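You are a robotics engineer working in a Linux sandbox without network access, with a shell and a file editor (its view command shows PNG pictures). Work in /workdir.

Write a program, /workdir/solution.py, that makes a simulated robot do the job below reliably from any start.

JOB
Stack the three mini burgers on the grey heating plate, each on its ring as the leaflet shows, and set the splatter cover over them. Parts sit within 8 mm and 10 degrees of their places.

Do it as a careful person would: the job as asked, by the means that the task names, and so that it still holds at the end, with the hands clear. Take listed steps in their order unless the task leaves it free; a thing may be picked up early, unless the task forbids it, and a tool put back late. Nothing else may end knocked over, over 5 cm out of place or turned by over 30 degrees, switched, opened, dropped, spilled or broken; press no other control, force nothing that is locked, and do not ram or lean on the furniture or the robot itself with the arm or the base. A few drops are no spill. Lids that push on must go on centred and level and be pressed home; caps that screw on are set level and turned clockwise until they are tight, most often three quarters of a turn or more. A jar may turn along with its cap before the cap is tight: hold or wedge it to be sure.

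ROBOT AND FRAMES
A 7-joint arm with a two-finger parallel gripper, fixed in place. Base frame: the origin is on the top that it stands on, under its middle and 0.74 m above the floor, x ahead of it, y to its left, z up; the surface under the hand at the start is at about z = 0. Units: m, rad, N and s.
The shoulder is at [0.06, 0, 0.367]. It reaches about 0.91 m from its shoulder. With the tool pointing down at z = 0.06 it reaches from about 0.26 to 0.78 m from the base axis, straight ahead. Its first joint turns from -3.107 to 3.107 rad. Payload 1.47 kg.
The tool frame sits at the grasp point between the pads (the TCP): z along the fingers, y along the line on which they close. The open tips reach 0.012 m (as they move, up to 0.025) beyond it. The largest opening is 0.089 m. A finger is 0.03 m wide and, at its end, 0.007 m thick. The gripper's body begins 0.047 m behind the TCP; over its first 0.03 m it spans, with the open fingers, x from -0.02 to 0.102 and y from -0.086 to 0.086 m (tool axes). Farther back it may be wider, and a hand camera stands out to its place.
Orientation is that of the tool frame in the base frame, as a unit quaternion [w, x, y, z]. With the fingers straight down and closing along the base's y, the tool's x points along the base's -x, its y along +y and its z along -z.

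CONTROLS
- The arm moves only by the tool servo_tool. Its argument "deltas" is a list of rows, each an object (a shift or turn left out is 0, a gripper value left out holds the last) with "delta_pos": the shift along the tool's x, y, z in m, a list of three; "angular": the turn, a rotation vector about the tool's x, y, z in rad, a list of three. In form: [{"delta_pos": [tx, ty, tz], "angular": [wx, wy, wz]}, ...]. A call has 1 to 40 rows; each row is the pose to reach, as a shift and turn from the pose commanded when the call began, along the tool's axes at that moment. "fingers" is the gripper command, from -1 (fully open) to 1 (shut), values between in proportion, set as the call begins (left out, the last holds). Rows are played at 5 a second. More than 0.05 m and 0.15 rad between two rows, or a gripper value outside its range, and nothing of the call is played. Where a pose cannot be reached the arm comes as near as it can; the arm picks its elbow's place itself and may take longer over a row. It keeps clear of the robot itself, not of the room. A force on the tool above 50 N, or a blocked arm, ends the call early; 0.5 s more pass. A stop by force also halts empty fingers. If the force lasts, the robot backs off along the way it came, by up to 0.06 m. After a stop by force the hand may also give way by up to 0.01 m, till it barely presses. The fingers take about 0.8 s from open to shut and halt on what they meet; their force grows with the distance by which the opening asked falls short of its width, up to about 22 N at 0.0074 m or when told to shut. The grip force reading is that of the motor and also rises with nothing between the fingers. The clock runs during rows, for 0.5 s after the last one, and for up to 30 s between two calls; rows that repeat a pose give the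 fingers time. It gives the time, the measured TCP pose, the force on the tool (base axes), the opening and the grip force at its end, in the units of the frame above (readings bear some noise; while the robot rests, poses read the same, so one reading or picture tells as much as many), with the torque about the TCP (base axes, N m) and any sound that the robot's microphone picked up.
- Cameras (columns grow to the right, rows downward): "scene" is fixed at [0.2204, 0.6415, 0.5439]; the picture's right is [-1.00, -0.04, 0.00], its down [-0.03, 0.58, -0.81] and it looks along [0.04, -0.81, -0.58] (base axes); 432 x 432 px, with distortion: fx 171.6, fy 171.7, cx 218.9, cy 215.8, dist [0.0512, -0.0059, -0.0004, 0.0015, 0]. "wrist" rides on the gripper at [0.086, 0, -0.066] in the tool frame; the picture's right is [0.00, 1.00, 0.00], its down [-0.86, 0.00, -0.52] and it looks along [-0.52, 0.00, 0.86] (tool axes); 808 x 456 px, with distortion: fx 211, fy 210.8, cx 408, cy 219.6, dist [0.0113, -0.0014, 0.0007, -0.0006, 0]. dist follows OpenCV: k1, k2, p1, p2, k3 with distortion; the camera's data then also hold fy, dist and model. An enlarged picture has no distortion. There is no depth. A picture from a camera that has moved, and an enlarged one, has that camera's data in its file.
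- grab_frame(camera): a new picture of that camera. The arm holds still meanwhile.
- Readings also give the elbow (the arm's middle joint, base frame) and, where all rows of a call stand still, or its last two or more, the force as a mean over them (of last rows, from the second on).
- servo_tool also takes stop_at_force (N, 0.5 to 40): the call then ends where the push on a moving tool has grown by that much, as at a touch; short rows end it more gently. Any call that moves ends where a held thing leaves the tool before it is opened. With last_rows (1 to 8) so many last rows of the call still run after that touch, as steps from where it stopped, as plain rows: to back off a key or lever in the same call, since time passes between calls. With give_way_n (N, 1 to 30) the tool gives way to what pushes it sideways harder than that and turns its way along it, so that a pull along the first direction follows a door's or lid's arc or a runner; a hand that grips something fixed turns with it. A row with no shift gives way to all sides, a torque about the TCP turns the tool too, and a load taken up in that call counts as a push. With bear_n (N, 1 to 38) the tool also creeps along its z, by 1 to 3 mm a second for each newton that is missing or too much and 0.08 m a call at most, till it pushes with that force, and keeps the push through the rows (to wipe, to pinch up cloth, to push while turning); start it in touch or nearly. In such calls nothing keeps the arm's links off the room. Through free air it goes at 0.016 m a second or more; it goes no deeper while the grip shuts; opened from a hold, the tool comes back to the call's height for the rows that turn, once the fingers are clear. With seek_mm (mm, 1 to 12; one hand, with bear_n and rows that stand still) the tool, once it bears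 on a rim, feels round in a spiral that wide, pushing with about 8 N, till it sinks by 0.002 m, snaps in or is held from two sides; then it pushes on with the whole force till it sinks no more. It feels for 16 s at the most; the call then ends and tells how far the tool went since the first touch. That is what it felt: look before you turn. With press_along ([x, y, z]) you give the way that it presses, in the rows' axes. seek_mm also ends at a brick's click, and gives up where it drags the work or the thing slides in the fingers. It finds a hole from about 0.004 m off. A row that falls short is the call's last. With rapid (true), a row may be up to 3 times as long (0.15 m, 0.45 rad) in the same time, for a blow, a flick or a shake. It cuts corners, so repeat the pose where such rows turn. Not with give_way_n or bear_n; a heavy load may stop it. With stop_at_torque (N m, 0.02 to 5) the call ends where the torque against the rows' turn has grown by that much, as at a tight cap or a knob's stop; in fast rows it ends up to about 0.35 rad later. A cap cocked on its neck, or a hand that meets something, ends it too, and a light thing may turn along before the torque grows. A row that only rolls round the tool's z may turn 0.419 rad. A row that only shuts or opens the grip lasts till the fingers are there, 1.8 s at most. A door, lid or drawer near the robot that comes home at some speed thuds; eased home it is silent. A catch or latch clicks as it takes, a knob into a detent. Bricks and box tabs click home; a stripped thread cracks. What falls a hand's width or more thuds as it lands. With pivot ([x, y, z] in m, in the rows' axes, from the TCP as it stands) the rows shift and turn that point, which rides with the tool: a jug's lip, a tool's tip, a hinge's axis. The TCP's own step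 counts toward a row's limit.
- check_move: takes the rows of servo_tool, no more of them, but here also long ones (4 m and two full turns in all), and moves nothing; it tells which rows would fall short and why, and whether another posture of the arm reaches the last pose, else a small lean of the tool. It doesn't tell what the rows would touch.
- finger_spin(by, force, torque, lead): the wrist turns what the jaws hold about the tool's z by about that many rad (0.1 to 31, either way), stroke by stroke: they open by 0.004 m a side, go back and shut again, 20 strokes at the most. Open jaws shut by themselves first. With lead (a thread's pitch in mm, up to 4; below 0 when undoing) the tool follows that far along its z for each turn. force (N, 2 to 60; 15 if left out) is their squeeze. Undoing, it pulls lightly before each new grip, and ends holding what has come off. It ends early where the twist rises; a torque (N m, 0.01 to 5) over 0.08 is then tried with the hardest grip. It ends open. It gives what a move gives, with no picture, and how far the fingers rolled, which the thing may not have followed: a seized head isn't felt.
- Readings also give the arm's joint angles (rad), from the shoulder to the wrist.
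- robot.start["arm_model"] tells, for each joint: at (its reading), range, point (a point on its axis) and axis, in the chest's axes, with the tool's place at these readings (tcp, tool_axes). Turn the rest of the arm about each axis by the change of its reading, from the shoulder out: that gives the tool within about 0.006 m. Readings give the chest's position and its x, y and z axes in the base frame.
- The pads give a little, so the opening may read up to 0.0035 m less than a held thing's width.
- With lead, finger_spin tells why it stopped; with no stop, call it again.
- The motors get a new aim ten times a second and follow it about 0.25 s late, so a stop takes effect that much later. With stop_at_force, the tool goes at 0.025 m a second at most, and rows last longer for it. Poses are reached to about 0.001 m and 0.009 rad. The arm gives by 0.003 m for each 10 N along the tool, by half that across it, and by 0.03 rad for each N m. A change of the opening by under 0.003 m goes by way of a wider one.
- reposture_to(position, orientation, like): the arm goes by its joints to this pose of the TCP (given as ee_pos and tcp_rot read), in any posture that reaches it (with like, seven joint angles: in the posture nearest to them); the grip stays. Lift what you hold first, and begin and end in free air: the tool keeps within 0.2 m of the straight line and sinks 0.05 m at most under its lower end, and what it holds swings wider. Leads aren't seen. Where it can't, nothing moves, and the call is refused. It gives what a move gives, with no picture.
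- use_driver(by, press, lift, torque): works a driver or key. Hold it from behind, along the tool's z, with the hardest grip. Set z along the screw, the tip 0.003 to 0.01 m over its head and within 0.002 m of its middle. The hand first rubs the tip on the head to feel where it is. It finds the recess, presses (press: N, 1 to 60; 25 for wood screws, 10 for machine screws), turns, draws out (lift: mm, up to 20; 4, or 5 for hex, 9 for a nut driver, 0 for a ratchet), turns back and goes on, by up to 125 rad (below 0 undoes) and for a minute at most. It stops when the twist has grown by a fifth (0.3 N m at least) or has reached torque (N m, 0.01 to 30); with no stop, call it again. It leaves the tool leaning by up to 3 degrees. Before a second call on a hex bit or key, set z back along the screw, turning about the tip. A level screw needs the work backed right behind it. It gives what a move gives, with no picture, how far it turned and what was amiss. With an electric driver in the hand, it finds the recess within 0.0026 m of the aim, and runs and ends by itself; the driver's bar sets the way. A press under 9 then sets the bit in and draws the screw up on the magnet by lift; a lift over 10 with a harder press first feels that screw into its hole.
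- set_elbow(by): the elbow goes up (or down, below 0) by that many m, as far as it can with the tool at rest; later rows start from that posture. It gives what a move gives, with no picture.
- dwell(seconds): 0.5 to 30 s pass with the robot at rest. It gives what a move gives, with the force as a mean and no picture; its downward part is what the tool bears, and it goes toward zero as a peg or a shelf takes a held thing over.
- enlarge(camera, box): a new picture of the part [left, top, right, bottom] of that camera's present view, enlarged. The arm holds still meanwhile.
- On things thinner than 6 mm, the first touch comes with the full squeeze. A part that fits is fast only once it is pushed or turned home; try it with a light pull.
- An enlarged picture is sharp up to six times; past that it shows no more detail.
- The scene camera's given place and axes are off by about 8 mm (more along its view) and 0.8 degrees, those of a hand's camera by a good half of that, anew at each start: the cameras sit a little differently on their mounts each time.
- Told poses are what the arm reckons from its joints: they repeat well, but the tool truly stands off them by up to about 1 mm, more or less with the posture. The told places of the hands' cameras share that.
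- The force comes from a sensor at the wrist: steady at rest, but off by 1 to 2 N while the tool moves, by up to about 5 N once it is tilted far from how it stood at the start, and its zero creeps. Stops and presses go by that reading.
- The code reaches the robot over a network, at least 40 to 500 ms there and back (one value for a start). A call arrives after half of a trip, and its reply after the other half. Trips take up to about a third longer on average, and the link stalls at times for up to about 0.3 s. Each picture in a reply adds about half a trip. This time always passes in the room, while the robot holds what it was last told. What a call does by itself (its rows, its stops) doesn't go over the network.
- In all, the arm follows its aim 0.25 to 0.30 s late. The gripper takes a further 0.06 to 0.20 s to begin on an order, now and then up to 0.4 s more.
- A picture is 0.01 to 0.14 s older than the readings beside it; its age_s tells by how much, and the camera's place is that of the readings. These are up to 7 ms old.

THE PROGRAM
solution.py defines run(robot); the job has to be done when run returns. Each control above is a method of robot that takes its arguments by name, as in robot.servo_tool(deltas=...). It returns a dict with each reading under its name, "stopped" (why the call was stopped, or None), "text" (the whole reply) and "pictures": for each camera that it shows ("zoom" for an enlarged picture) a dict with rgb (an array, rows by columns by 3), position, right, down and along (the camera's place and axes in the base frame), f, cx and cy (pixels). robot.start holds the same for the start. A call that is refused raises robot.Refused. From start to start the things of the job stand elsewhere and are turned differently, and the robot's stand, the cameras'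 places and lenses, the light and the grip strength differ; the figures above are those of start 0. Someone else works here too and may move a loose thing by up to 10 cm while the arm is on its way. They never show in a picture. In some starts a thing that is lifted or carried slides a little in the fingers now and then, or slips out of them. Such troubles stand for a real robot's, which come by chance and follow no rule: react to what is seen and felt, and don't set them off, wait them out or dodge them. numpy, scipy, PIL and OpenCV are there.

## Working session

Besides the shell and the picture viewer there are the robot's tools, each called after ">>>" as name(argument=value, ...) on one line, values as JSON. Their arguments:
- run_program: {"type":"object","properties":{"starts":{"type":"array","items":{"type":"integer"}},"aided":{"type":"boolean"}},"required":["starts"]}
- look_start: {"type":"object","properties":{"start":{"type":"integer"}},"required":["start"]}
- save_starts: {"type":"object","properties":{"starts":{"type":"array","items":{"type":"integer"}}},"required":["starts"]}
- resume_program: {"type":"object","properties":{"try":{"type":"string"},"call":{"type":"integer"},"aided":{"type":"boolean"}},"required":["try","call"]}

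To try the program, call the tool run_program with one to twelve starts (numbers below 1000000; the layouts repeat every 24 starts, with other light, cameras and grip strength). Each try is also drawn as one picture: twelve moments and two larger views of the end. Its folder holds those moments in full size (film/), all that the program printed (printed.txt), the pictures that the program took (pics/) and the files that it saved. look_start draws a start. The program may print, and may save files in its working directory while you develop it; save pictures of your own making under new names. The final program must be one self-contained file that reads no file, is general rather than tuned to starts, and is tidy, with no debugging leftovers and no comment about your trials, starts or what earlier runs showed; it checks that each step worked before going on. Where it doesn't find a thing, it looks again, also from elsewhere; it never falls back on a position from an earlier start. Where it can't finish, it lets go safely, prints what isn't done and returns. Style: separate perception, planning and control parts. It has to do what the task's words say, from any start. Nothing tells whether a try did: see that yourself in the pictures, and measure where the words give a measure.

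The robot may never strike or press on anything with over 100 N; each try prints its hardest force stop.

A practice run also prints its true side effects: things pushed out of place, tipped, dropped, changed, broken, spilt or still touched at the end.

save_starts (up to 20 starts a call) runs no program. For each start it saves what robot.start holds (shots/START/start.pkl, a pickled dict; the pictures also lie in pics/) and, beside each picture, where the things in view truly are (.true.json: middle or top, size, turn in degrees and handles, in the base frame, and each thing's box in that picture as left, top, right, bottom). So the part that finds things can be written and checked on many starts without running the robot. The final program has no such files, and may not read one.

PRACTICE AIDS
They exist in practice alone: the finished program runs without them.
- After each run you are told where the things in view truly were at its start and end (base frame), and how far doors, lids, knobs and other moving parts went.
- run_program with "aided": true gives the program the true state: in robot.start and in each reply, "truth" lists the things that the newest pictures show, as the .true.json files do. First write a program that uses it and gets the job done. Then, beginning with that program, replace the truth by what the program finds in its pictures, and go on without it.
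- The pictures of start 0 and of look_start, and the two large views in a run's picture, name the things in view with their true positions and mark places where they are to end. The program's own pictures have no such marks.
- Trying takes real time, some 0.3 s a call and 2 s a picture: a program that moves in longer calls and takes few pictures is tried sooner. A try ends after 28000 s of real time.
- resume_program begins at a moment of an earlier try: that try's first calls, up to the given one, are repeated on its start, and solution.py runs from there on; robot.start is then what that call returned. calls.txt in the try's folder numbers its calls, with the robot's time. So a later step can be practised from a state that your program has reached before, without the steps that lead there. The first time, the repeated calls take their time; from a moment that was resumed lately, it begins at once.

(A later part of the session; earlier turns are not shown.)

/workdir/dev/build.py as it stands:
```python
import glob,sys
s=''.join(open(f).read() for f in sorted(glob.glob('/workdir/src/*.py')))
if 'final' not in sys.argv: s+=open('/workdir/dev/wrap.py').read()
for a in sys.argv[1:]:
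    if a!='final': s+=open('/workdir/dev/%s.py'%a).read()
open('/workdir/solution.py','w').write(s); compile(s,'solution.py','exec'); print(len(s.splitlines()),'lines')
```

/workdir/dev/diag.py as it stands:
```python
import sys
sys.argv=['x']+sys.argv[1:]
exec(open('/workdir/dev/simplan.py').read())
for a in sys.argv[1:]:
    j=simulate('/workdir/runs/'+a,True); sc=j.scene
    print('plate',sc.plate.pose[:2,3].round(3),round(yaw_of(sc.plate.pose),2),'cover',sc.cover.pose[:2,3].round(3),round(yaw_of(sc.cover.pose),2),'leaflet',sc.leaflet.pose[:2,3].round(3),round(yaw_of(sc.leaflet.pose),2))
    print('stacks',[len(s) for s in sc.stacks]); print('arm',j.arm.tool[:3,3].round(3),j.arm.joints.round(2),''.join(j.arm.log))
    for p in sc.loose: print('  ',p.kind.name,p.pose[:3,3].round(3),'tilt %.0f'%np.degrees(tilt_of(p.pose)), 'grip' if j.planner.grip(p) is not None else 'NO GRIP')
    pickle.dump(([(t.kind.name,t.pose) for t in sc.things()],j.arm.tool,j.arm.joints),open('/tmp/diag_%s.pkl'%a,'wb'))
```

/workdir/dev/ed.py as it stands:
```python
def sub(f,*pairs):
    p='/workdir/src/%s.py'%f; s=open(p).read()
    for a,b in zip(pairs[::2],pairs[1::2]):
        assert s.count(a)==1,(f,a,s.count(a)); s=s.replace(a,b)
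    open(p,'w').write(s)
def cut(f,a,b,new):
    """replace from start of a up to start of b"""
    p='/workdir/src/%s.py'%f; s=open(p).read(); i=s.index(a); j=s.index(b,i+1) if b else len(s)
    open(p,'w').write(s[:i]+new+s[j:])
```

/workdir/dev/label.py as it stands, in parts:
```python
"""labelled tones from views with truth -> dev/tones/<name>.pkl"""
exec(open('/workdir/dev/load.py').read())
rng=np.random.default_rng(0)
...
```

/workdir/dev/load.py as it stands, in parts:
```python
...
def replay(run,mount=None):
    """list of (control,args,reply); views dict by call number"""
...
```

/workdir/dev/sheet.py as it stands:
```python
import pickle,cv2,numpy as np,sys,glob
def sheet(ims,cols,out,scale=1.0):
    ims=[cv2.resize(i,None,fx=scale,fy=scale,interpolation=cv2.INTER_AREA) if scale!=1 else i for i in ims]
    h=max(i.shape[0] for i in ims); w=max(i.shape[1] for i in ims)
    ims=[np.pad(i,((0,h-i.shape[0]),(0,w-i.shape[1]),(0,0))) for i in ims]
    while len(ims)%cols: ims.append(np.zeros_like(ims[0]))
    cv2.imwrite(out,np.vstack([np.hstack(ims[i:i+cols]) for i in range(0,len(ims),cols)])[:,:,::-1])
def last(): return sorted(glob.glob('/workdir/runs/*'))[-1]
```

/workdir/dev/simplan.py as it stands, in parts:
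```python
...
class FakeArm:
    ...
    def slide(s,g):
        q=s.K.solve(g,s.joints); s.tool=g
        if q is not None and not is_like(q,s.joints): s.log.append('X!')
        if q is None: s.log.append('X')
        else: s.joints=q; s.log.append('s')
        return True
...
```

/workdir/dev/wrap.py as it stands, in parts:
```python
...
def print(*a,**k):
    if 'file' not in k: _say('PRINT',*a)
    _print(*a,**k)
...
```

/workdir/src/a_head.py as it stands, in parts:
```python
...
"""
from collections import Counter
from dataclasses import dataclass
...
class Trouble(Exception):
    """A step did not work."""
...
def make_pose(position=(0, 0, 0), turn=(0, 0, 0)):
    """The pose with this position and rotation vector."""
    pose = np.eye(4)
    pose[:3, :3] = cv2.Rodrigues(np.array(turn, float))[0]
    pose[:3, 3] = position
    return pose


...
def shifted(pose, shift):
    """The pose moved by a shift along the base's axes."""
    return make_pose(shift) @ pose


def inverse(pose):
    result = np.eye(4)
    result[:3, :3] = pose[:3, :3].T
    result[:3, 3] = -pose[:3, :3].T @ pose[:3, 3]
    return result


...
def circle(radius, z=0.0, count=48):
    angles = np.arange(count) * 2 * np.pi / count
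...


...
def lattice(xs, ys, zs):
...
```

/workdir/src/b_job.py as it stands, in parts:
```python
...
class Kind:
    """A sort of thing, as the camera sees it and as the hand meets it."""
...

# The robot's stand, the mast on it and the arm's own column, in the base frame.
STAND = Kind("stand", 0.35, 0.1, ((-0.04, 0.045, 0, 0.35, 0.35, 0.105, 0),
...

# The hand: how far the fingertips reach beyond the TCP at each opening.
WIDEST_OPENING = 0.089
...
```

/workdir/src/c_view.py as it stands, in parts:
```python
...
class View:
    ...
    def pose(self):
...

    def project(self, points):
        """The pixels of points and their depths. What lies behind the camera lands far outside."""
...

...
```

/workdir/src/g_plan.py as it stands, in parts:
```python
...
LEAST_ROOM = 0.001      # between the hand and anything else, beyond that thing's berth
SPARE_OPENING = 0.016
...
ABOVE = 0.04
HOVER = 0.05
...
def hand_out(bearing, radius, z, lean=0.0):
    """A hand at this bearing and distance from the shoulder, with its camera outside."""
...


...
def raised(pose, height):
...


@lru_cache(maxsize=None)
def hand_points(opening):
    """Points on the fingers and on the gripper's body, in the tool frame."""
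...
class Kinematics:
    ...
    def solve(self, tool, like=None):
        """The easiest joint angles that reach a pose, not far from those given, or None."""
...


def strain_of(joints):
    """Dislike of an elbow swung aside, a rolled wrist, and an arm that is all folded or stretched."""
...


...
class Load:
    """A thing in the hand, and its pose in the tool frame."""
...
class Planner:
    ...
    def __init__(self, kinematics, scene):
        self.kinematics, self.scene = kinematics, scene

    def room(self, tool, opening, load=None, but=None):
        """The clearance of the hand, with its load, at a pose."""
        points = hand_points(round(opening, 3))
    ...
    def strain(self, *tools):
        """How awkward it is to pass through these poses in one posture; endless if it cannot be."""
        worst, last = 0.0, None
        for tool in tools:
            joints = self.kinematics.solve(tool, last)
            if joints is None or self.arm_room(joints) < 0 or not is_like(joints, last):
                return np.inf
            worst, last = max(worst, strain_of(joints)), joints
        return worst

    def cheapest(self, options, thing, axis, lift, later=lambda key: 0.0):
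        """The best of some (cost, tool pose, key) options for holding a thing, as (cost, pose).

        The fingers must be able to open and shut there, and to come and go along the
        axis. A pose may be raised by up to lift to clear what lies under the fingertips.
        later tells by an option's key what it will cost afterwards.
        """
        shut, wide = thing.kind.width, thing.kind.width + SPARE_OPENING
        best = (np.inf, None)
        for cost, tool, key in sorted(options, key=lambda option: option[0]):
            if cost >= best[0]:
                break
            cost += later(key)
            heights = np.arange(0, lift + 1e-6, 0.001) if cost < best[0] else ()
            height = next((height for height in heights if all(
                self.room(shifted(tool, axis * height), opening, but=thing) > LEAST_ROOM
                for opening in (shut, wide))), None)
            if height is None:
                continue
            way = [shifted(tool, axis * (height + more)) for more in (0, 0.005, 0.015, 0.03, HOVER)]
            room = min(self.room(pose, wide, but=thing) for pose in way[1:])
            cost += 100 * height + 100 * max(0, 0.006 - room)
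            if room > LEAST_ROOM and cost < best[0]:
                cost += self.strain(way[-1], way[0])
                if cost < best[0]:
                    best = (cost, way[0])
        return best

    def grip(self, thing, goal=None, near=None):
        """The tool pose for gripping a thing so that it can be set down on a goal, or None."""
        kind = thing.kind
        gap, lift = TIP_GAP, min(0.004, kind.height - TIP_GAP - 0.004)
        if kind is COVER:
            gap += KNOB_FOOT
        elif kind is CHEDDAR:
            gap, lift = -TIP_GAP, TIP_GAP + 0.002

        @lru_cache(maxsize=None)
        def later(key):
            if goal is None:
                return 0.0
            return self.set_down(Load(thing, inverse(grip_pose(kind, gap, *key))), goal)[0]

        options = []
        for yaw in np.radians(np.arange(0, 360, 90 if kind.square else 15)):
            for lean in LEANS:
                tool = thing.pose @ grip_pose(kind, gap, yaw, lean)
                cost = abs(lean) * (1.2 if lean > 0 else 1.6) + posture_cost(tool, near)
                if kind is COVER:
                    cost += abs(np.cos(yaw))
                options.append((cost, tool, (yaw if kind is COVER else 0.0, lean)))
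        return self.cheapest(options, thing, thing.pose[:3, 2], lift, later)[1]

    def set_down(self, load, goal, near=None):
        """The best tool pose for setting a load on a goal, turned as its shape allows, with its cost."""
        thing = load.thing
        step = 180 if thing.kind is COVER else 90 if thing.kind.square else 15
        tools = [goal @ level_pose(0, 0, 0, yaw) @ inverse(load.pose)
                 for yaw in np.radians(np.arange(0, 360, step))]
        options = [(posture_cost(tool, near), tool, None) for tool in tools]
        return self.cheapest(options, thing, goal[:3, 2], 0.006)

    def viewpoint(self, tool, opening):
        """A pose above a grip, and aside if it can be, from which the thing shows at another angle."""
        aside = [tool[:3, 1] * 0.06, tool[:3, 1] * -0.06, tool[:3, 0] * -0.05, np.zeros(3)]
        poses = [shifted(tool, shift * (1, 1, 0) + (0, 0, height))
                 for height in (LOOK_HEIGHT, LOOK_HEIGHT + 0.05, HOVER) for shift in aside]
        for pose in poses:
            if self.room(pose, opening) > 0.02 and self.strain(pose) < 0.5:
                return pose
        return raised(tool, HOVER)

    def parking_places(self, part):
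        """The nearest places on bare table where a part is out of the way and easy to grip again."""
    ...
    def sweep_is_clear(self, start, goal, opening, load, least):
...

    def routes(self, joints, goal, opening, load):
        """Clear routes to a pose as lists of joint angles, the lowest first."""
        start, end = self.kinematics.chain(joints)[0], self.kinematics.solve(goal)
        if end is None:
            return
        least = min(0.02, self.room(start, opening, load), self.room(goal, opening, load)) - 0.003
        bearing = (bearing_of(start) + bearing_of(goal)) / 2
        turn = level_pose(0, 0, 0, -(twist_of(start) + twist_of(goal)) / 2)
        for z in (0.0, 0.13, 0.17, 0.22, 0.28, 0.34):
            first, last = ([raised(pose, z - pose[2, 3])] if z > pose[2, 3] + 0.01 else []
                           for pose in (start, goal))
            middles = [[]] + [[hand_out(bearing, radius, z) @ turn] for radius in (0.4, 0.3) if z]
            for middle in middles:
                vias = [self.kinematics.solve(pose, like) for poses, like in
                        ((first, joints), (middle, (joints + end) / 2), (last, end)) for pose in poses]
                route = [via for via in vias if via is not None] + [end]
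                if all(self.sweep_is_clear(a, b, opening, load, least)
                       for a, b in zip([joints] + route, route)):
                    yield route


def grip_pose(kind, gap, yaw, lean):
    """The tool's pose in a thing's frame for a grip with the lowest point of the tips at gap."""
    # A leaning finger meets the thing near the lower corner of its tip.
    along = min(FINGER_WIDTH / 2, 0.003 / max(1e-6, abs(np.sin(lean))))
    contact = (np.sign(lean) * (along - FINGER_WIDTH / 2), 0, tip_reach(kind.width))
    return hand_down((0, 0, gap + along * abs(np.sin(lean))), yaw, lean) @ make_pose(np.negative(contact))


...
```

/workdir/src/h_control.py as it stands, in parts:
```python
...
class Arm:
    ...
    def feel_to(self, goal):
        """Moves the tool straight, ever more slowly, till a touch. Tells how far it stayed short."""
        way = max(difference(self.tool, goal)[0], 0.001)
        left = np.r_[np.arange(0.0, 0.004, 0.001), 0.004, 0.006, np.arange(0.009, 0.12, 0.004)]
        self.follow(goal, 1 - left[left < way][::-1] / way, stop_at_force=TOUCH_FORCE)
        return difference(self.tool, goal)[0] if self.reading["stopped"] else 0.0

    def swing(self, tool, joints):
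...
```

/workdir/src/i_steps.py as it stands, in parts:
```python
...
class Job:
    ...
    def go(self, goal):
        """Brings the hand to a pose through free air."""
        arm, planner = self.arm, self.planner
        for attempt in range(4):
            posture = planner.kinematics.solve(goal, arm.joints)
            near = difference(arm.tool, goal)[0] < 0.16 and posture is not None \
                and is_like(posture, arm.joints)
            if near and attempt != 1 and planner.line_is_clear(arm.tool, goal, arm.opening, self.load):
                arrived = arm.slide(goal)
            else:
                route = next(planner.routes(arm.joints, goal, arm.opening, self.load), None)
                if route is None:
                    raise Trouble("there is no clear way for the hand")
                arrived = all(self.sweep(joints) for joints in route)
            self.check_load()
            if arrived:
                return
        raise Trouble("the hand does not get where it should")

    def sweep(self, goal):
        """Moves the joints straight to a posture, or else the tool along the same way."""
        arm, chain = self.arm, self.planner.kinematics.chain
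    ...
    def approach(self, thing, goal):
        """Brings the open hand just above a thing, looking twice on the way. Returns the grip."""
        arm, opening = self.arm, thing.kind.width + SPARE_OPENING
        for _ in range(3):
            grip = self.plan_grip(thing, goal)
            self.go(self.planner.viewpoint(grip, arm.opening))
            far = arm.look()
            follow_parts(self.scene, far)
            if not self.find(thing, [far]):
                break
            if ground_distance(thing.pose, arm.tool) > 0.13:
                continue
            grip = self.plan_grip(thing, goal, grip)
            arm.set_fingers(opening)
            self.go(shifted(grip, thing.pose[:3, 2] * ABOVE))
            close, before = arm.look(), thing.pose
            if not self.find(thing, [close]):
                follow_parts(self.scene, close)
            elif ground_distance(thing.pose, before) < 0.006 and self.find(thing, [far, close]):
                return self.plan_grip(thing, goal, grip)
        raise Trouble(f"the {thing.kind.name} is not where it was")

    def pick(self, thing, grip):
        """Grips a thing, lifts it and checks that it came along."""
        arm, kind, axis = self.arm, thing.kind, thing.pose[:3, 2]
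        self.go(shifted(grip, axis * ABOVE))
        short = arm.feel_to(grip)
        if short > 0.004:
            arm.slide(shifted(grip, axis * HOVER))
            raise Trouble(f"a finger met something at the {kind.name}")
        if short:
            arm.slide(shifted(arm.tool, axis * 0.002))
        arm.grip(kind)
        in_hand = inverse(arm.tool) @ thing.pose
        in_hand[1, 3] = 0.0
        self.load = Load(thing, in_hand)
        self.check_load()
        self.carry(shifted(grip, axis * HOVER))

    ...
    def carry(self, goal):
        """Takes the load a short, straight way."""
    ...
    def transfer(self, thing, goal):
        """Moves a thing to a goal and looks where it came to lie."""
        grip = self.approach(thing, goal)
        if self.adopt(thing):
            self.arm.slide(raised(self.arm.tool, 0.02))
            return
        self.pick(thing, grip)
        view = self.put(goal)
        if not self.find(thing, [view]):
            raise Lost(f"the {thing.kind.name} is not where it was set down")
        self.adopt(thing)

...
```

View /workdir/dev/a.png

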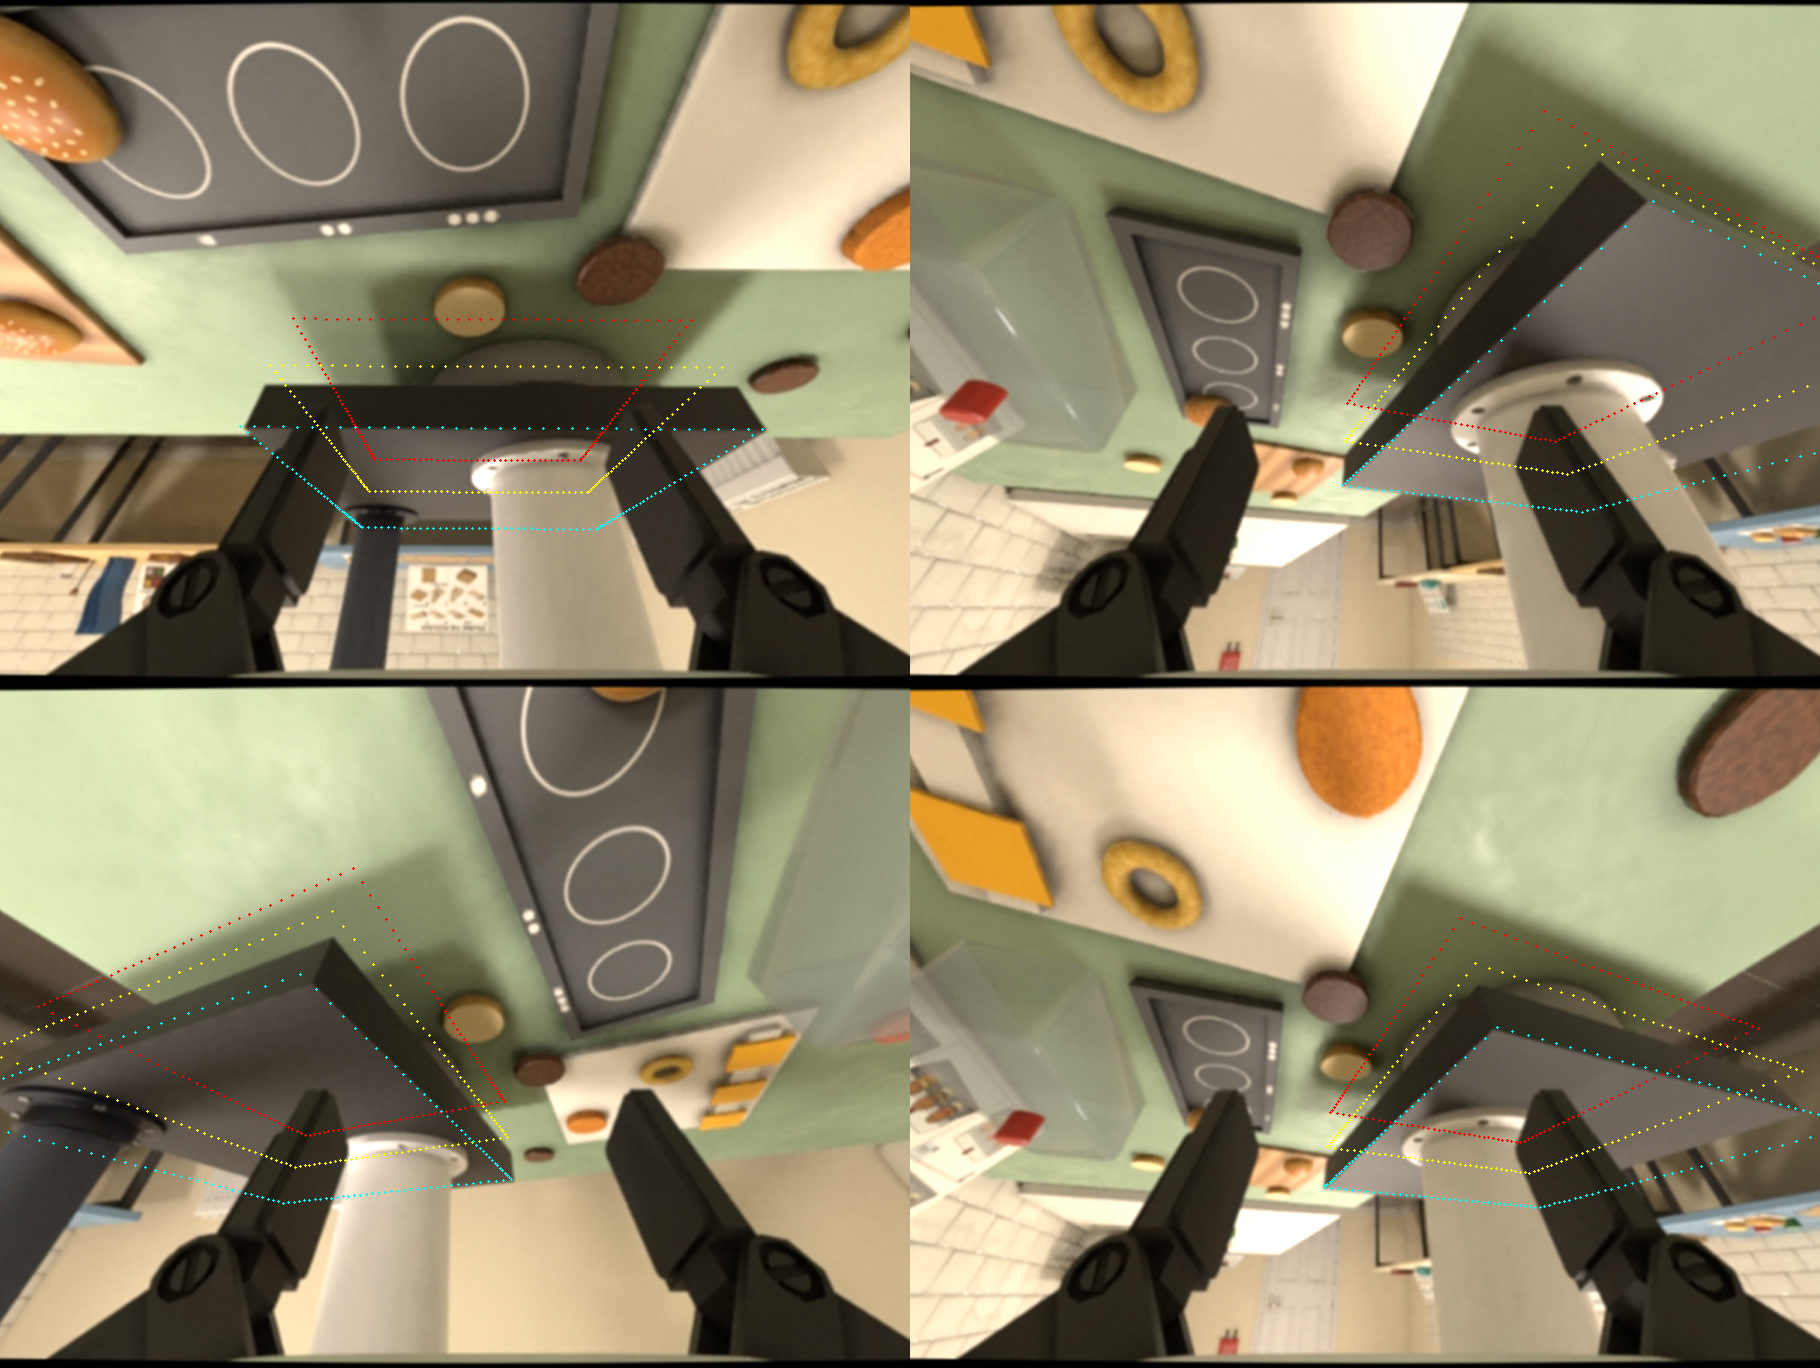

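```bash
cd /workdir && cat > /tmp/p.py <<'EOF'
exec(open('/workdir/dev/load.py').read())
L,V=replay('015'); ids=V.ids[9:13]
def px(k,x,y): return ((x-910*(k%2)+150-.25)/1.5,(y-684*(k//2)-.25)/1.5)
C={'top+y':[(0,245,432),(1,1344,484),(2,313,978),(3,1325,1187)],'bot+y':[(0,266,386),(1,1345,458),(2,332,938),(3,1326,1160)],
'top-y':[(0,765,430),(1,1646,200),(2,514,1182),(3,1492,1026)],'bot-y':[(0,738,387),(1,1603,163),(2,512,1152),(3,1478,986)]}
for n,obs in C.items():
    r=least_squares(lambda p:np.concatenate([V[ids[k]].project(p[None])[0][0]-px(k,x,y) for k,x,y in obs]),[.135,.2 if '+' in n else -.13,.1]); print(n,r.x,np.abs(r.fun).max())
v=V[ids[0]]
for z in (0,.01,.02):
  for x,y in ((432,384),(480,348),(525,339),(580,346),(615,375)):
    u=(np.array(px(0,x,y))-v.middle)/v.focus; d=v.pose[:3,:3]@np.r_[u,1]; o=v.pose[:3,3]; p=o+d*(z-o[2])/d[2]; print(z,p.round(3),np.hypot(*p[:2]).round(3))
EOF
python /tmp/p.py
```

```text
top+y [0.1367 0.2157 0.1005] 3.7938762187969814
bot+y [0.1368 0.2151 0.0691] 1.63405255553522
top-y [ 0.138  -0.1296  0.1005] 1.631822342003602
bot-y [ 0.1377 -0.1295  0.0696] 0.7611057288951315
0 [0.028 0.105 0.   ] 0.109
0 [0.095 0.054 0.   ] 0.109
0 [0.109 0.012 0.   ] 0.109
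0 [ 0.098 -0.043  0.   ] 0.107
0 [ 0.049 -0.094  0.   ] 0.106
0.01 [0.045 0.103 0.01 ] 0.113
0.01 [0.107 0.054 0.01 ] 0.12
0.01 [0.121 0.015 0.01 ] 0.122
0.01 [ 0.111 -0.037  0.01 ] 0.117
0.01 [ 0.064 -0.086  0.01 ] 0.107
0.02 [0.061 0.102 0.02 ] 0.118
0.02 [0.12  0.055 0.02 ] 0.132
0.02 [0.133 0.018 0.02 ] 0.134
0.02 [ 0.124 -0.031  0.02 ] 0.127
0.02 [ 0.079 -0.077  0.02 ] 0.11
```

```bash
cd /workdir && python - <<'EOF'
import sys; sys.path.insert(0,'dev')
from ed import *
cut('b_job',"# The robot's stand, the mast","# The hand: how far",'''# The robot's stand: its foot, its slab, the mast and the arm's own column, in the base frame.
STAND = Kind("stand", 0.35, 0.1,
             ((0, 0, 0, 0.22, 0.22, 0.07, 0.11), (-0.039, 0.043, 0.069, 0.354, 0.346, 0.033, 0),
              (-0.08, 0.15, 0.1, 0.07, 0.07, 0.9, 0.035), (0.06, 0, 0.1, 0.13, 0.13, 0.32, 0.065)),
             outline=np.vstack([lattice((-0.2, 0.138), (-0.13, 0.216), (0.069, 0.1)), circle(0.11)]))

''')
sub('g_plan','''@lru_cache(maxsize=None)
def hand_points''','''def backed(tool, way):
    """A tool pose drawn back along the fingers."""
    return tool @ make_pose((0, 0, -way))


@lru_cache(maxsize=None)
def hand_points''',
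'''        self.kinematics, self.scene = kinematics, scene

''','''        self.kinematics, self.scene = kinematics, scene
        self.shunned = []       # tool poses at which something has gone wrong

''',
'''            worst, last = max(worst, strain_of(joints)), joints
''','''            failures = sum(shift < 0.02 and turn < 0.2
                           for shift, turn in (difference(tool, other) for other in self.shunned))
            worst, last = max(worst, strain_of(joints) + failures), joints
''')
cut('g_plan','    def cheapest(','    def grip(','''    def cheapest(self, options, thing, place, lift, leave, later=lambda key: 0.0):
        """The best of some (cost, tool pose, key) options for holding a thing at a place.

        The fingers must be able to open and shut there. The hand, full or empty, must be able
        to come and go as leave tells. A pose may be lifted a little to clear what lies under the
        fingertips. later tells by an option's key what it will cost afterwards.
        Returns the cost and the pose.
        """
        shut, wide = thing.kind.width, thing.kind.width + SPARE_OPENING
        best = (np.inf, None)
        for cost, lowest, key in sorted(options, key=lambda option: option[0]):
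            if cost >= best[0]:
                break
            cost += later(key)
            for height in np.arange(0, lift + 1e-6, 0.001) if cost < best[0] else ():
                tool = shifted(lowest, place[:3, 2] * height)
                if all(self.room(tool, opening, but=thing) > LEAST_ROOM for opening in (shut, wide)):
                    break
            else:
                continue
            load = Load(thing, inverse(tool) @ place if leave is backed else inverse(lowest) @ place)
            room = min(self.room(leave(tool, way), wide, load if way > 0.02 else None, thing)
                       for way in (0.005, 0.015, 0.03, HOVER, 0.07, 0.09))
            cost += 100 * height + 100 * max(0, 0.006 - room)
            if room > LEAST_ROOM and cost < best[0]:
                cost += self.strain(leave(tool, HOVER), tool)
                if cost < best[0]:
                    best = (cost, tool)
        return best

''')
sub('g_plan','return self.cheapest(options, thing, thing.pose[:3, 2], lift, later)[1]','return self.cheapest(options, thing, thing.pose, lift, backed, later)[1]',
'return self.cheapest(options, thing, goal[:3, 2], 0.006)','return self.cheapest(options, thing, goal, 0.006, raised)',
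'''            load = Load(thing, inverse(tool) @ place if leave is backed else inverse(lowest) @ place)
''','''            load = Load(thing, inverse(tool) @ place)
''',
'''        poses = [shifted(tool, shift * (1, 1, 0) + (0, 0, height))
''','''        poses = [shifted(backed(tool, height), shift * (1, 1, 0))
''','''        return raised(tool, HOVER)

    def parking''','''        return backed(tool, HOVER)

    def parking''')
cut('g_plan','        for z in (0.0, 0.13, 0.17','def grip_pose','''        for z, upright in itertools.product((0.0, 0.13, 0.17, 0.22, 0.28, 0.34), (True, False)):
            first, last = ([] if z < pose[2, 3] + 0.01 else [raised(pose, z - pose[2, 3])] if upright
                           else [backed(pose, (pose[2, 3] - z) / pose[2, 2])] for pose in (start, goal))
            middles = [[]] + [[hand_out(bearing, radius, z) @ turn] for radius in (0.4, 0.3) if z]
            for middle in middles:
                vias = [self.kinematics.solve(pose, like) for poses, like in
                        ((first, joints), (middle, (joints + end) / 2), (last, end)) for pose in poses]
                route = [via for via in vias if via is not None] + [end]
                if all(self.sweep_is_clear(a, b, opening, load, least)
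                       for a, b in zip([joints] + route, route)):
                    yield route


''')
sub('a_head','from collections import Counter','import itertools\nfrom collections import Counter')
sub('i_steps','''                if route is None:
                    raise Trouble("there is no clear way for the hand")
''','''                if route is None:
                    break
''','''            if arrived:
                return
        raise Trouble("the hand does not get where it should")

    def sweep''','''            if arrived:
                return
        planner.shunned.append(goal)
        raise Trouble("the hand does not get where it should")

    def sweep''',
'self.go(shifted(grip, thing.pose[:3, 2] * ABOVE))','self.go(backed(grip, ABOVE))',
'''        arm, kind, axis = self.arm, thing.kind, thing.pose[:3, 2]
        self.go(shifted(grip, axis * ABOVE))
''','''        arm, kind = self.arm, thing.kind
        self.go(backed(grip, ABOVE))
''','''            arm.slide(shifted(grip, axis * HOVER))
''','''            self.planner.shunned.append(grip)
            arm.slide(backed(grip, HOVER))
''','arm.slide(shifted(arm.tool, axis * 0.002))','arm.slide(backed(arm.tool, 0.002))',
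'self.carry(shifted(grip, axis * HOVER))','self.carry(backed(grip, HOVER))',
'self.arm.slide(raised(self.arm.tool, 0.02))','self.arm.slide(backed(self.arm.tool, 0.02))')
sub('h_control','''        return difference(self.tool, goal)[0] if self.reading["stopped"] else 0.0
''','''        short = difference(self.tool, goal)[0]
        return short if self.reading["stopped"] or short > 0.002 else 0.0
''')
EOF
(timeout 560 python dev/diag.py 009_start22  > /tmp/d1.txt 2>&1 &);  timeout 560 python dev/diag.py 012_start41  2>&1 | cut -c1-170; cat /tmp/d1.txt | cut -c1-170;  cut -c1-100 /tmp/label.txt
```

```text
1 bun base       [0.26 0.01] tilt  0 grip tw -0.83 ln -0.00 | put tw  0.08 q [-0.5  0.5  0.1  2.4  2.9 -0.2 -3. ] WWsssssss 5.0s
2 bun base       [ 0.16 -0.01] tilt 22 grip tw  0.28 ln -0.30 | put tw  0.05 q [-0.7  0.4 -0.   2.5  0.   0.5 -0. ] WWWsssWWWWsss 7.8s
3 bun base       [0.3 0.3] tilt  0 grip tw -0.00 ln -0.00 | put tw  0.20 q [-0.9  0.5  0.   2.5 -0.   0.1 -0.2] WWWssssWWWWsss 0.5s
4 patty          [ 0.17 -0.27] tilt  0 grip tw -0.09 ln  0.00 | put tw  0.05 q [-0.7  0.3  0.   2.8 -0.   0.1 -0. ] Wssssssss 0.3s
5 chicken fillet [ 0.22 -0.52] tilt  0 grip tw -0.01 ln  0.00 | put tw -0.06 q [-0.9  0.4  0.   2.5 -0.   0.2  0.1] WssssWsss 0.3s
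6 patty          [ 0.08 -0.25] tilt  0 grip tw -0.08 ln -0.00 | put tw  0.08 q [-0.5  0.2  0.   3.  -0.  -0.1 -0.1] WssssWWsss 2.3s
7 cheddar square [ 0.41 -0.43] tilt  0 grip tw -0.68 ln -0.00 | put tw -0.74 q [-0.7  0.3  0.   2.8 -0.   0.1  0.7] WssssWWWsss 1.8s
8 onion ring     [ 0.14 -0.61] tilt  0 grip tw -0.09 ln -0.00 | put tw -0.06 q [-0.9  0.4  0.   2.6 -0.   0.2  0.1] WssssWsss 0.3s
9 cheddar square [ 0.41 -0.52] tilt  0 grip tw -0.60 ln -0.00 | put tw  0.60 q [-0.5  0.2  0.   3.  -0.   0.  -0.6] WssssWWWsss 2.3s
10 tomato slice   [ 0.32 -0.44] tilt  0 grip tw  0.01 ln  0.00 | put tw  0.08 q [-0.5  0.1  0.   3.  -0.   0.  -0.1] WssssWsss 1.5s
11 cheddar square [ 0.41 -0.61] tilt  0 grip tw -0.52 ln  0.00 | put tw -0.59 q [-0.9  0.3  0.   2.6 -0.   0.3  0.6] WssssWsss 2.0s
12 patty          [ 0.12 -0.5 ] tilt  0 grip tw -0.12 ln -0.00 | put tw  0.05 q [-0.7  0.2  0.   2.8 -0.   0.1 -0. ] WssssWsss 0.5s
13 bun top        [0.25 0.09] tilt  0 grip tw  0.10 ln -0.15 | put tw  0.34 q [-0.3  0.1 -0.2  2.9 -0.1  0.3 -0.2] WWssssWWsss 4.3s
14 bun top        [0.47 0.03] tilt  0 grip tw  0.40 ln -0.00 | put tw  0.05 q [-0.7  0.2  0.   2.8 -0.   0.2 -0. ] WssssWWsss 0.4s
15 bun top        [0.42 0.19] tilt  0 grip tw -0.04 ln -0.00 | put tw -0.06 q [-0.9  0.3  0.   2.6 -0.   0.3  0.1] WWssssWWWsss 0.5s
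16 splatter cover [ 0.46 -0.2 ] tilt  0 grip tw  0.67 ln  0.00 | put tw  0.83 q [-0.8  0.   0.1  2.8 -0.   0.3 -0.8] sWssssWWWssss 0.8s
012_start41 moves 16 covered True cpu 31
plate [ 0.294 -0.207] -1.46 cover [ 0.294 -0.207] 1.68 leaflet [ 0.568 -0.22 ] -1.57
stacks [5, 5, 5]
arm [ 0.294 -0.207  0.163] [-0.72 -0.19 -0.    2.8  -0.    0.54 -0.83] sWssssWWWssss
011_start35 {'black': 320, 'red': 214, 'crumb': 240, 'crust': 440, 'grey': 896, 'wood': 606, 'white'
012_start42 {'black': 360, 'crust': 440, 'grey': 960, 'wood': 720, 'table': 2145, 'veiled table': 70
012_start37 {'black': 360, 'beef': 400, 'cheese': 440, 'tomato': 181, 'grey': 1080, 'white': 720, 't
012_start39 {'black': 360, 'beef': 240, 'white': 960, 'table': 2294, 'cheese': 520, 'tomato': 113, '
012_start36 {'black': 360, 'red': 247, 'beef': 480, 'cheese': 440, 'grey': 960, 'wood': 983, 'white'
012_start26 {'black': 360, 'beef': 660, 'tomato': 120, 'batter': 128, 'grey': 960, 'white': 723, 'ta
012_start29 {'black': 360, 'red': 242, 'beef': 343, 'tomato': 160, 'cheese': 360, 'grey': 960, 'wood
012_start41 {'black': 360, 'red': 246, 'beef': 440, 'tomato': 160, 'cheese': 389, 'breading': 160, '
012_start28 {'black': 360, 'beef': 540, 'cheese': 400, 'tomato': 160, 'batter': 166, 'grey': 1048, '
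012_start38 {'black': 360, 'cheese': 425, 'tomato': 120, 'beef': 240, 'breading': 120, 'grey': 1047,
012_start40 {'black': 360, 'crumb': 561, 'crust': 440, 'grey': 1080, 'wood': 720, 'table': 2113, 've
012_start43 {'black': 360, 'cheese': 480, 'beef': 240, 'breading': 200, 'batter': 129, 'grey': 960, 
012_start45 {'black': 360, 'crumb': 360, 'wood': 960, 'table': 2500, 'crust': 360, 'grey': 960, 'vei
```

```bash
cd /workdir && cat /tmp/d1.txt | cut -c1-150 | tail -22; cp src/c_view.py /tmp/c_view_before.py; python dev/train.py && sed -n 10,45p src/c_view.py && python dev/build.py
```

```text
1 bun top        [0.3  0.27] tilt  7 grip tw  0.61 ln -0.15 | put tw  0.01 q [ 1.3  0.4 -0.   2.6  0.   0.3 -0. ] WWWsssWsss 0.8s
2 bun base       [0.16 0.06] tilt  0 grip tw -0.43 ln -0.45 | put tw  1.11 q [ 0.5  0.4 -0.1  2.7 -0.8  0.5 -0.2] WWssssWsss 9.6s
3 bun base       [0.41 0.54] tilt  0 grip tw -0.04 ln  0.00 | put tw  0.05 q [ 0.8  0.4  0.   2.7 -0.   0.  -0.1] WWssssWsss 0.4s
4 bun base       [0.15 0.65] tilt  0 grip tw -0.04 ln  0.00 | put tw  0.02 q [ 0.6  0.3  0.   2.9 -0.  -0.1 -0. ] WssssWWWsss 0.4s
5 patty          [ 0.2  -0.04] tilt  0 grip tw  0.11 ln -0.00 | put tw  0.02 q [ 0.6  0.3  0.   2.9 -0.  -0.  -0. ] WWssssWsss 3.2s
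6 chicken fillet [ 0.24 -0.2 ] tilt  0 grip tw -0.10 ln  0.00 | put tw  0.07 q [ 0.3  0.2  0.   3.  -0.  -0.1 -0.1] WWssssWWsss 3.3s
7 patty          [ 0.06 -0.27] tilt  0 grip tw  0.02 ln  0.00 | put tw  0.05 q [ 0.8  0.3  0.   2.7 -0.   0.1 -0.1] WWWssssWWWWWsss 0.5s
8 onion ring     [ 0.33 -0.09] tilt  0 grip tw -0.02 ln -0.15 | put tw -0.19 q [ 0.3  0.1 -0.   2.9  0.1  0.3  0.1] WWWssssWsss 2.9s
9 cheddar square [ 0.41 -0.08] tilt  0 grip tw -1.33 ln  0.00 | put tw -0.50 q [ 0.6  0.2  0.   2.9 -0.   0.   0.5] WssssWWWsss 1.9s
10 cheddar square [ 0.41 -0.17] tilt  0 grip tw -1.12 ln  0.00 | put tw -0.73 q [ 0.8  0.3  0.   2.7 -0.   0.1  0.7] WWssssWWWWsss 2.0s
11 cheddar square [ 0.41 -0.26] tilt  0 grip tw -0.93 ln -0.15 | put tw -0.19 q [ 0.4  0.1 -0.1  2.9  0.1  0.3  0.1] WWWssssWX!sss 2.9s
12 tomato slice   [ 0.55 -0.1 ] tilt  0 grip tw -0.10 ln  0.00 | put tw  0.05 q [ 0.8  0.3  0.   2.7 -0.   0.1 -0.1] WssssWWWWsss 0.9s
13 patty          [ 0.14 -0.35] tilt  0 grip tw  0.02 ln  0.00 | put tw  0.02 q [ 0.6  0.2  0.   2.9 -0.   0.1 -0. ] WWWWssssWWWWsss 0.6s
14 bun top        [0.15 0.32] tilt  0 grip tw  0.01 ln  0.00 | put tw  0.05 q [ 0.8  0.2  0.   2.8 -0.   0.2 -0.1] WssssWsss 0.6s
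15 bun top        [0.28 0.42] tilt 14 grip tw -1.26 ln  0.00 | put tw  0.02 q [ 0.6  0.1  0.   2.9 -0.   0.1 -0. ] sssssWsss 0.4s
16 bun top        [0.14 0.43] tilt  0 grip tw  0.01 ln -0.15 | put tw -0.19 q [ 0.4  0.1 -0.1  2.9  0.1  0.3  0.1] WssssWWsss 3.6s
17 splatter cover [0.44 0.15] tilt  0 grip tw -0.35 ln  0.00 | put tw -0.50 q [ 0.6 -0.1 -0.   2.9 -0.   0.3  0.5] WsssssWWWssss 0.8s
009_start22 moves 17 covered True cpu 35
plate [0.287 0.155] -1.47 cover [0.287 0.155] 1.67 leaflet [0.536 0.24 ] -1.68
stacks [5, 5, 5]
arm [0.287 0.155 0.163] [ 0.6  -0.33 -0.    2.92 -0.    0.55  0.5 ] WsssssWWWssss
table         own 0.94  <.3: 0.014 {'veiled table': 0.05}
veiled table  own 0.89  <.3: 0.043 {'table': 0.1}
grey          own 0.94  <.3: 0.044 {'black': 0.06}
white         own 0.99  <.3: 0.006 {}
wood          own 0.98  <.3: 0.003 {}
crumb         own 0.99  <.3: 0.006 {}
crust         own 0.81  <.3: 0.076 {'breading': 0.11, 'wood': 0.04, 'batter': 0.02}
breading      own 0.89  <.3: 0.056 {'crust': 0.09}
beef          own 0.95  <.3: 0.024 {}
batter        own 0.96  <.3: 0.017 {'crust': 0.02}
cheese        own 0.95  <.3: 0.036 {'batter': 0.02}
tomato        own 0.91  <.3: 0.052 {'red': 0.08}
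red           own 0.92  <.3: 0.027 {'tomato': 0.06}
black         own 0.96  <.3: 0.017 {'grey': 0.02}
SHADES = (
    ("table", 1.65, 0.003, -0.012, -0.01, 0.013, 0.025, 0.15, -0.01, -0.09, -0.33),
    ("table", 0.35, 0.021, 0.063, -0.41, 0.016, 0.033, 0.22, -0.03, -0.16, 0.19),
    ("veiled table", 1.00, 0.035, -0.076, -0.13, 0.018, 0.028, 0.11, -0.03, -0.06, -0.54),
    ("grey", 1.50, 0.099, -0.182, -0.48, 0.015, 0.025, 0.23, -0.02, -0.06, 0.09),
    ("white", 1.32, 0.131, -0.118, 0.32, 0.012, 0.022, 0.13, -0.02, -0.05, 0.03),
    ("white", 0.18, 0.151, -0.071, -0.02, 0.015, 0.028, 0.20, -0.05, -0.06, 0.79),
    ("wood", 0.64, 0.298, 0.042, -0.03, 0.024, 0.033, 0.17, -0.05, 0.01, 1.39),
    ("wood", 0.86, 0.348, 0.169, -0.17, 0.022, 0.038, 0.20, -0.08, -0.05, 1.44),
    ("crumb", 0.47, 0.189, 0.064, 0.39, 0.015, 0.021, 0.10, -0.04, -0.02, 0.29),
    ("crumb", 0.50, 0.219, 0.093, 0.15, 0.013, 0.024, 0.15, -0.03, -0.08, 0.37),
    ("crumb", 0.05, 0.267, 0.240, -0.58, 0.021, 0.037, 0.24, -0.11, -0.09, 0.95),
    ("crust", 0.23, 0.445, 0.227, -0.14, 0.034, 0.055, 0.16, -0.13, -0.05, 1.73),
    ("crust", 0.34, 0.494, 0.403, -0.31, 0.035, 0.056, 0.16, -0.10, -0.07, 1.33),
    ("crust", 0.24, 0.428, 0.448, -0.39, 0.046, 0.048, 0.21, -0.08, -0.15, 0.55),
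    ("crust", 0.19, 0.366, 0.477, -0.61, 0.051, 0.055, 0.28, -0.05, -0.17, 0.87),
    ("breading", 0.67, 0.537, 0.535, -0.18, 0.021, 0.047, 0.13, -0.05, -0.12, 1.31),
    ("breading", 0.33, 0.579, 0.723, -0.78, 0.041, 0.104, 0.26, -0.07, -0.15, 2.09),
    ("beef", 0.38, 0.303, -0.074, -0.48, 0.038, 0.030, 0.18, -0.16, -0.07, 0.52),
    ("beef", 0.56, 0.417, 0.092, -0.86, 0.037, 0.041, 0.22, -0.06, -0.11, 0.78),
    ("beef", 0.06, 0.313, 0.186, -1.24, 0.081, 0.063, 0.46, -0.23, -0.18, 0.14),
    ("batter", 0.68, 0.299, 0.423, 0.07, 0.017, 0.042, 0.15, -0.03, -0.10, 1.65),
    ("batter", 0.32, 0.316, 0.518, -0.18, 0.022, 0.054, 0.18, -0.04, -0.14, 2.04),
    ("cheese", 0.67, 0.413, 1.190, 0.03, 0.017, 0.106, 0.13, -0.02, 0.08, 2.75),
    ("cheese", 0.33, 0.400, 0.805, -0.07, 0.030, 0.131, 0.22, -0.08, -0.13, 5.17),
    ("tomato", 0.08, 0.660, -0.065, -0.26, 0.084, 0.033, 0.41, -0.53, -0.01, 0.32),
    ("tomato", 0.61, 0.965, 0.245, -0.59, 0.068, 0.066, 0.16, -0.28, -0.11, 0.91),
    ("tomato", 0.23, 1.042, 0.220, -0.79, 0.112, 0.081, 0.20, -0.49, 0.08, 0.36),
    ("tomato", 0.08, 1.166, 0.236, -1.38, 0.171, 0.079, 0.25, -0.23, -0.18, 0.22),
    ("red", 0.10, 0.756, 0.039, -0.83, 0.110, 0.039, 0.38, -0.72, -0.16, 0.04),
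    ("red", 0.90, 1.055, 0.027, -0.99, 0.070, 0.041, 0.22, -0.25, -0.24, 0.06),
    ("black", 1.00, 0.145, -0.006, -1.41, 0.036, 0.052, 0.28, -0.04, -0.05, -0.11),
)
SHADE_DATA = np.array([row[1:] for row in SHADES], np.float32)
COLOURS = list(dict.fromkeys(row[0] for row in SHADES))
SHADE_COLOURS = np.array([[row[0] == colour for colour in COLOURS] for row in SHADES], np.float32)
1865 lines
```

>>> run_program(starts=[17,22], aided=true)

```text
start 17: the program ran to its end; ended at 1120 s after 660 calls; force stops 0; side effects: none; picture: runs/016_start17/film.png
truly, at the start (base frame, m): heating plate middle [0.294, -0.207, 0.007], turned -84.0 degrees; mini bun base middle [0.163, -0.018, 0.017], turned -100.0 degrees; mini patty middle [0.117, -0.501, 0.006], turned -105.0 degrees; cheddar square middle [0.414, -0.608, 0.02], turned -90.0 degrees; tomato slice middle [0.322, -0.437, 0.015], turned -91.0 degrees; mini bun top middle [0.422, 0.192, 0.012], turned 143.0 degrees; mini bun base middle [0.259, 0.014, 0.018], turned 73.0 degrees; mini patty middle [0.081, -0.25, 0.006], turned -179.0 degrees; cheddar square middle [0.414, -0.52, 0.02], turned -90.0 degrees; mini patty middle [0.165, -0.275, 0.006], turned 12.0 degrees; mini bun top middle [0.246, 0.093, 0.022], turned -99.0 degrees; mini bun base middle [0.297, 0.304, 0.008], turned -65.0 degrees; chicken fillet middle [0.217, -0.517, 0.018], turned 90.0 degrees; onion ring middle [0.142, -0.606, 0.006], turned 167.0 degrees; cheddar square middle [0.414, -0.432, 0.02], turned -90.0 degrees; mini bun top middle [0.474, 0.027, 0.012], turned 177.0 degrees
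truly, at the end (base frame, m): heating plate middle [0.294, -0.207, 0.007], turned -84.0 degrees; mini bun base middle [0.295, -0.208, 0.014], turned -141.0 degrees; mini patty middle [0.117, -0.501, 0.006], turned -105.0 degrees; cheddar square middle [0.414, -0.608, 0.02], turned -90.0 degrees; tomato slice middle [0.322, -0.437, 0.015], turned -91.0 degrees; mini bun top middle [0.422, 0.192, 0.012], turned 143.0 degrees; mini bun base middle [0.285, -0.122, 0.014], turned 66.0 degrees; mini patty middle [0.285, -0.121, 0.028], turned -121.0 degrees; cheddar square middle [0.286, -0.121, 0.036], turned 6.0 degrees; mini patty middle [0.294, -0.206, 0.028], turned 43.0 degrees; mini bun top middle [0.246, 0.093, 0.022], turned -99.0 degrees; mini bun base middle [0.305, -0.293, 0.014], turned -159.0 degrees; chicken fillet middle [0.303, -0.291, 0.029], turned 99.0 degrees; onion ring middle [0.302, -0.292, 0.043], turned -167.0 degrees; cheddar square middle [0.294, -0.207, 0.036], turned -84.0 degrees; mini bun top middle [0.474, 0.027, 0.012], turned 177.0 degrees
Trouble: the cheddar square is not where it was set down.
Trouble: the cheddar square is not where it was.
Trouble: the cheddar square is not where it was.
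Trouble: the cheddar square is not where it was.
Trouble: the cheddar square is not where it was.
Trouble: the cheddar square is not where it was.
Trouble: the cheddar square is not where it was.
Trouble: the cheddar square is not where it was.
Trouble: the cheddar square is not where it was.
Trouble: the cheddar square is not where it was.
Trouble: the cheddar square is not where it was.
Trouble: the cheddar square is not where it was.
Trouble: the cheddar square is not where it was.
Trouble: the cheddar square is not where it was.
Not done: burger 1 lacks cheddar square, tomato slice, bun top
Not done: burger 2 lacks patty, bun top
Not done: burger 3 lacks cheddar square, bun top
Not done: the cover is not in its place.

start 22: the program ran to its end; ended at 1224 s after 783 calls; force stops 0; side effects: none; picture: runs/016_start22/film.png
truly, at the start (base frame, m): heating plate middle [0.288, 0.156, 0.007], turned -85.0 degrees; mini bun base middle [0.16, 0.065, 0.008], turned 107.0 degrees; mini patty middle [0.2, -0.037, 0.016], turned -118.0 degrees; cheddar square middle [0.414, -0.258, 0.02], turned -90.0 degrees; tomato slice middle [0.551, -0.105, 0.005], turned -95.0 degrees; mini bun top middle [0.3, 0.268, 0.02], turned -113.0 degrees; mini bun base middle [0.147, 0.648, 0.018], turned 91.0 degrees; mini patty middle [0.057, -0.263, 0.006], turned -101.0 degrees; cheddar square middle [0.414, -0.17, 0.02], turned -90.0 degrees; mini patty middle [0.139, -0.352, 0.006], turned -170.0 degrees; mini bun top middle [0.141, 0.43, 0.022], turned -132.0 degrees; mini bun base middle [0.414, 0.539, 0.008], turned 37.0 degrees; chicken fillet middle [0.236, -0.199, 0.018], turned -13.0 degrees; onion ring middle [0.331, -0.089, 0.016],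 turned 161.0 degrees; cheddar square middle [0.414, -0.082, 0.02], turned -90.0 degrees; mini bun top middle [0.288, 0.42, 0.018], turned 70.0 degrees
truly, at the end (base frame, m): heating plate middle [0.288, 0.156, 0.007], turned -85.0 degrees; mini bun base middle [0.28, 0.241, 0.014], turned 133.0 degrees; mini patty middle [0.288, 0.156, 0.028], turned -39.0 degrees; tomato slice middle [0.28, 0.242, 0.042], turned -51.0 degrees; mini bun top middle [0.279, 0.242, 0.059], turned -94.0 degrees; mini bun base middle [0.296, 0.07, 0.014], turned 9.0 degrees; mini patty middle [0.28, 0.242, 0.028], turned 39.0 degrees; cheddar square middle [0.28, 0.244, 0.036], turned 96.0 degrees; mini patty middle [0.288, 0.156, 0.044], turned -55.0 degrees; mini bun top middle [0.295, 0.071, 0.065], turned 174.0 degrees; mini bun base middle [0.287, 0.156, 0.014], turned 14.0 degrees; chicken fillet middle [0.296, 0.07, 0.029], turned 39.0 degrees; onion ring middle [0.295, 0.07, 0.043], turned 176.0 degrees; cheddar square middle [0.289, 0.157, 0.036], turned 6.0 degrees; mini bun top middle [0.288, 0.156, 0.062], turned 112.0 degrees; splatter cover middle [0.287, 0.158, 0.057], turned -85.0 degrees
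Trouble: the bun top is not in the hand.
Trouble: the bun top is not in the hand.
Trouble: the bun top is not in the hand.
Trouble: the plate is not where it was.
Setting down failed: there is no way to set the bun base down.
Trouble: the bun top is not in the hand.
Trouble: there is no way to grip the splatter cover.
Trouble: a burger has been disturbed.
Trouble: no part for the next step can be found or gripped.
Trouble: no part for the next step can be found or gripped.
Trouble: no part for the next step can be found or gripped.
Trouble: no part for the next step can be found or gripped.
Trouble: no part for the next step can be found or gripped.
Trouble: no part for the next step can be found or gripped.
Trouble: no part for the next step can be found or gripped.
Not done: burger 1 lacks bun base, patty, cheddar square, tomato slice, bun top
Not done: burger 2 lacks bun base, patty, cheddar square, patty, bun top
Not done: burger 3 lacks bun base, chicken fillet, onion ring, cheddar square, bun top
Not done: the cover is not in its place.
```

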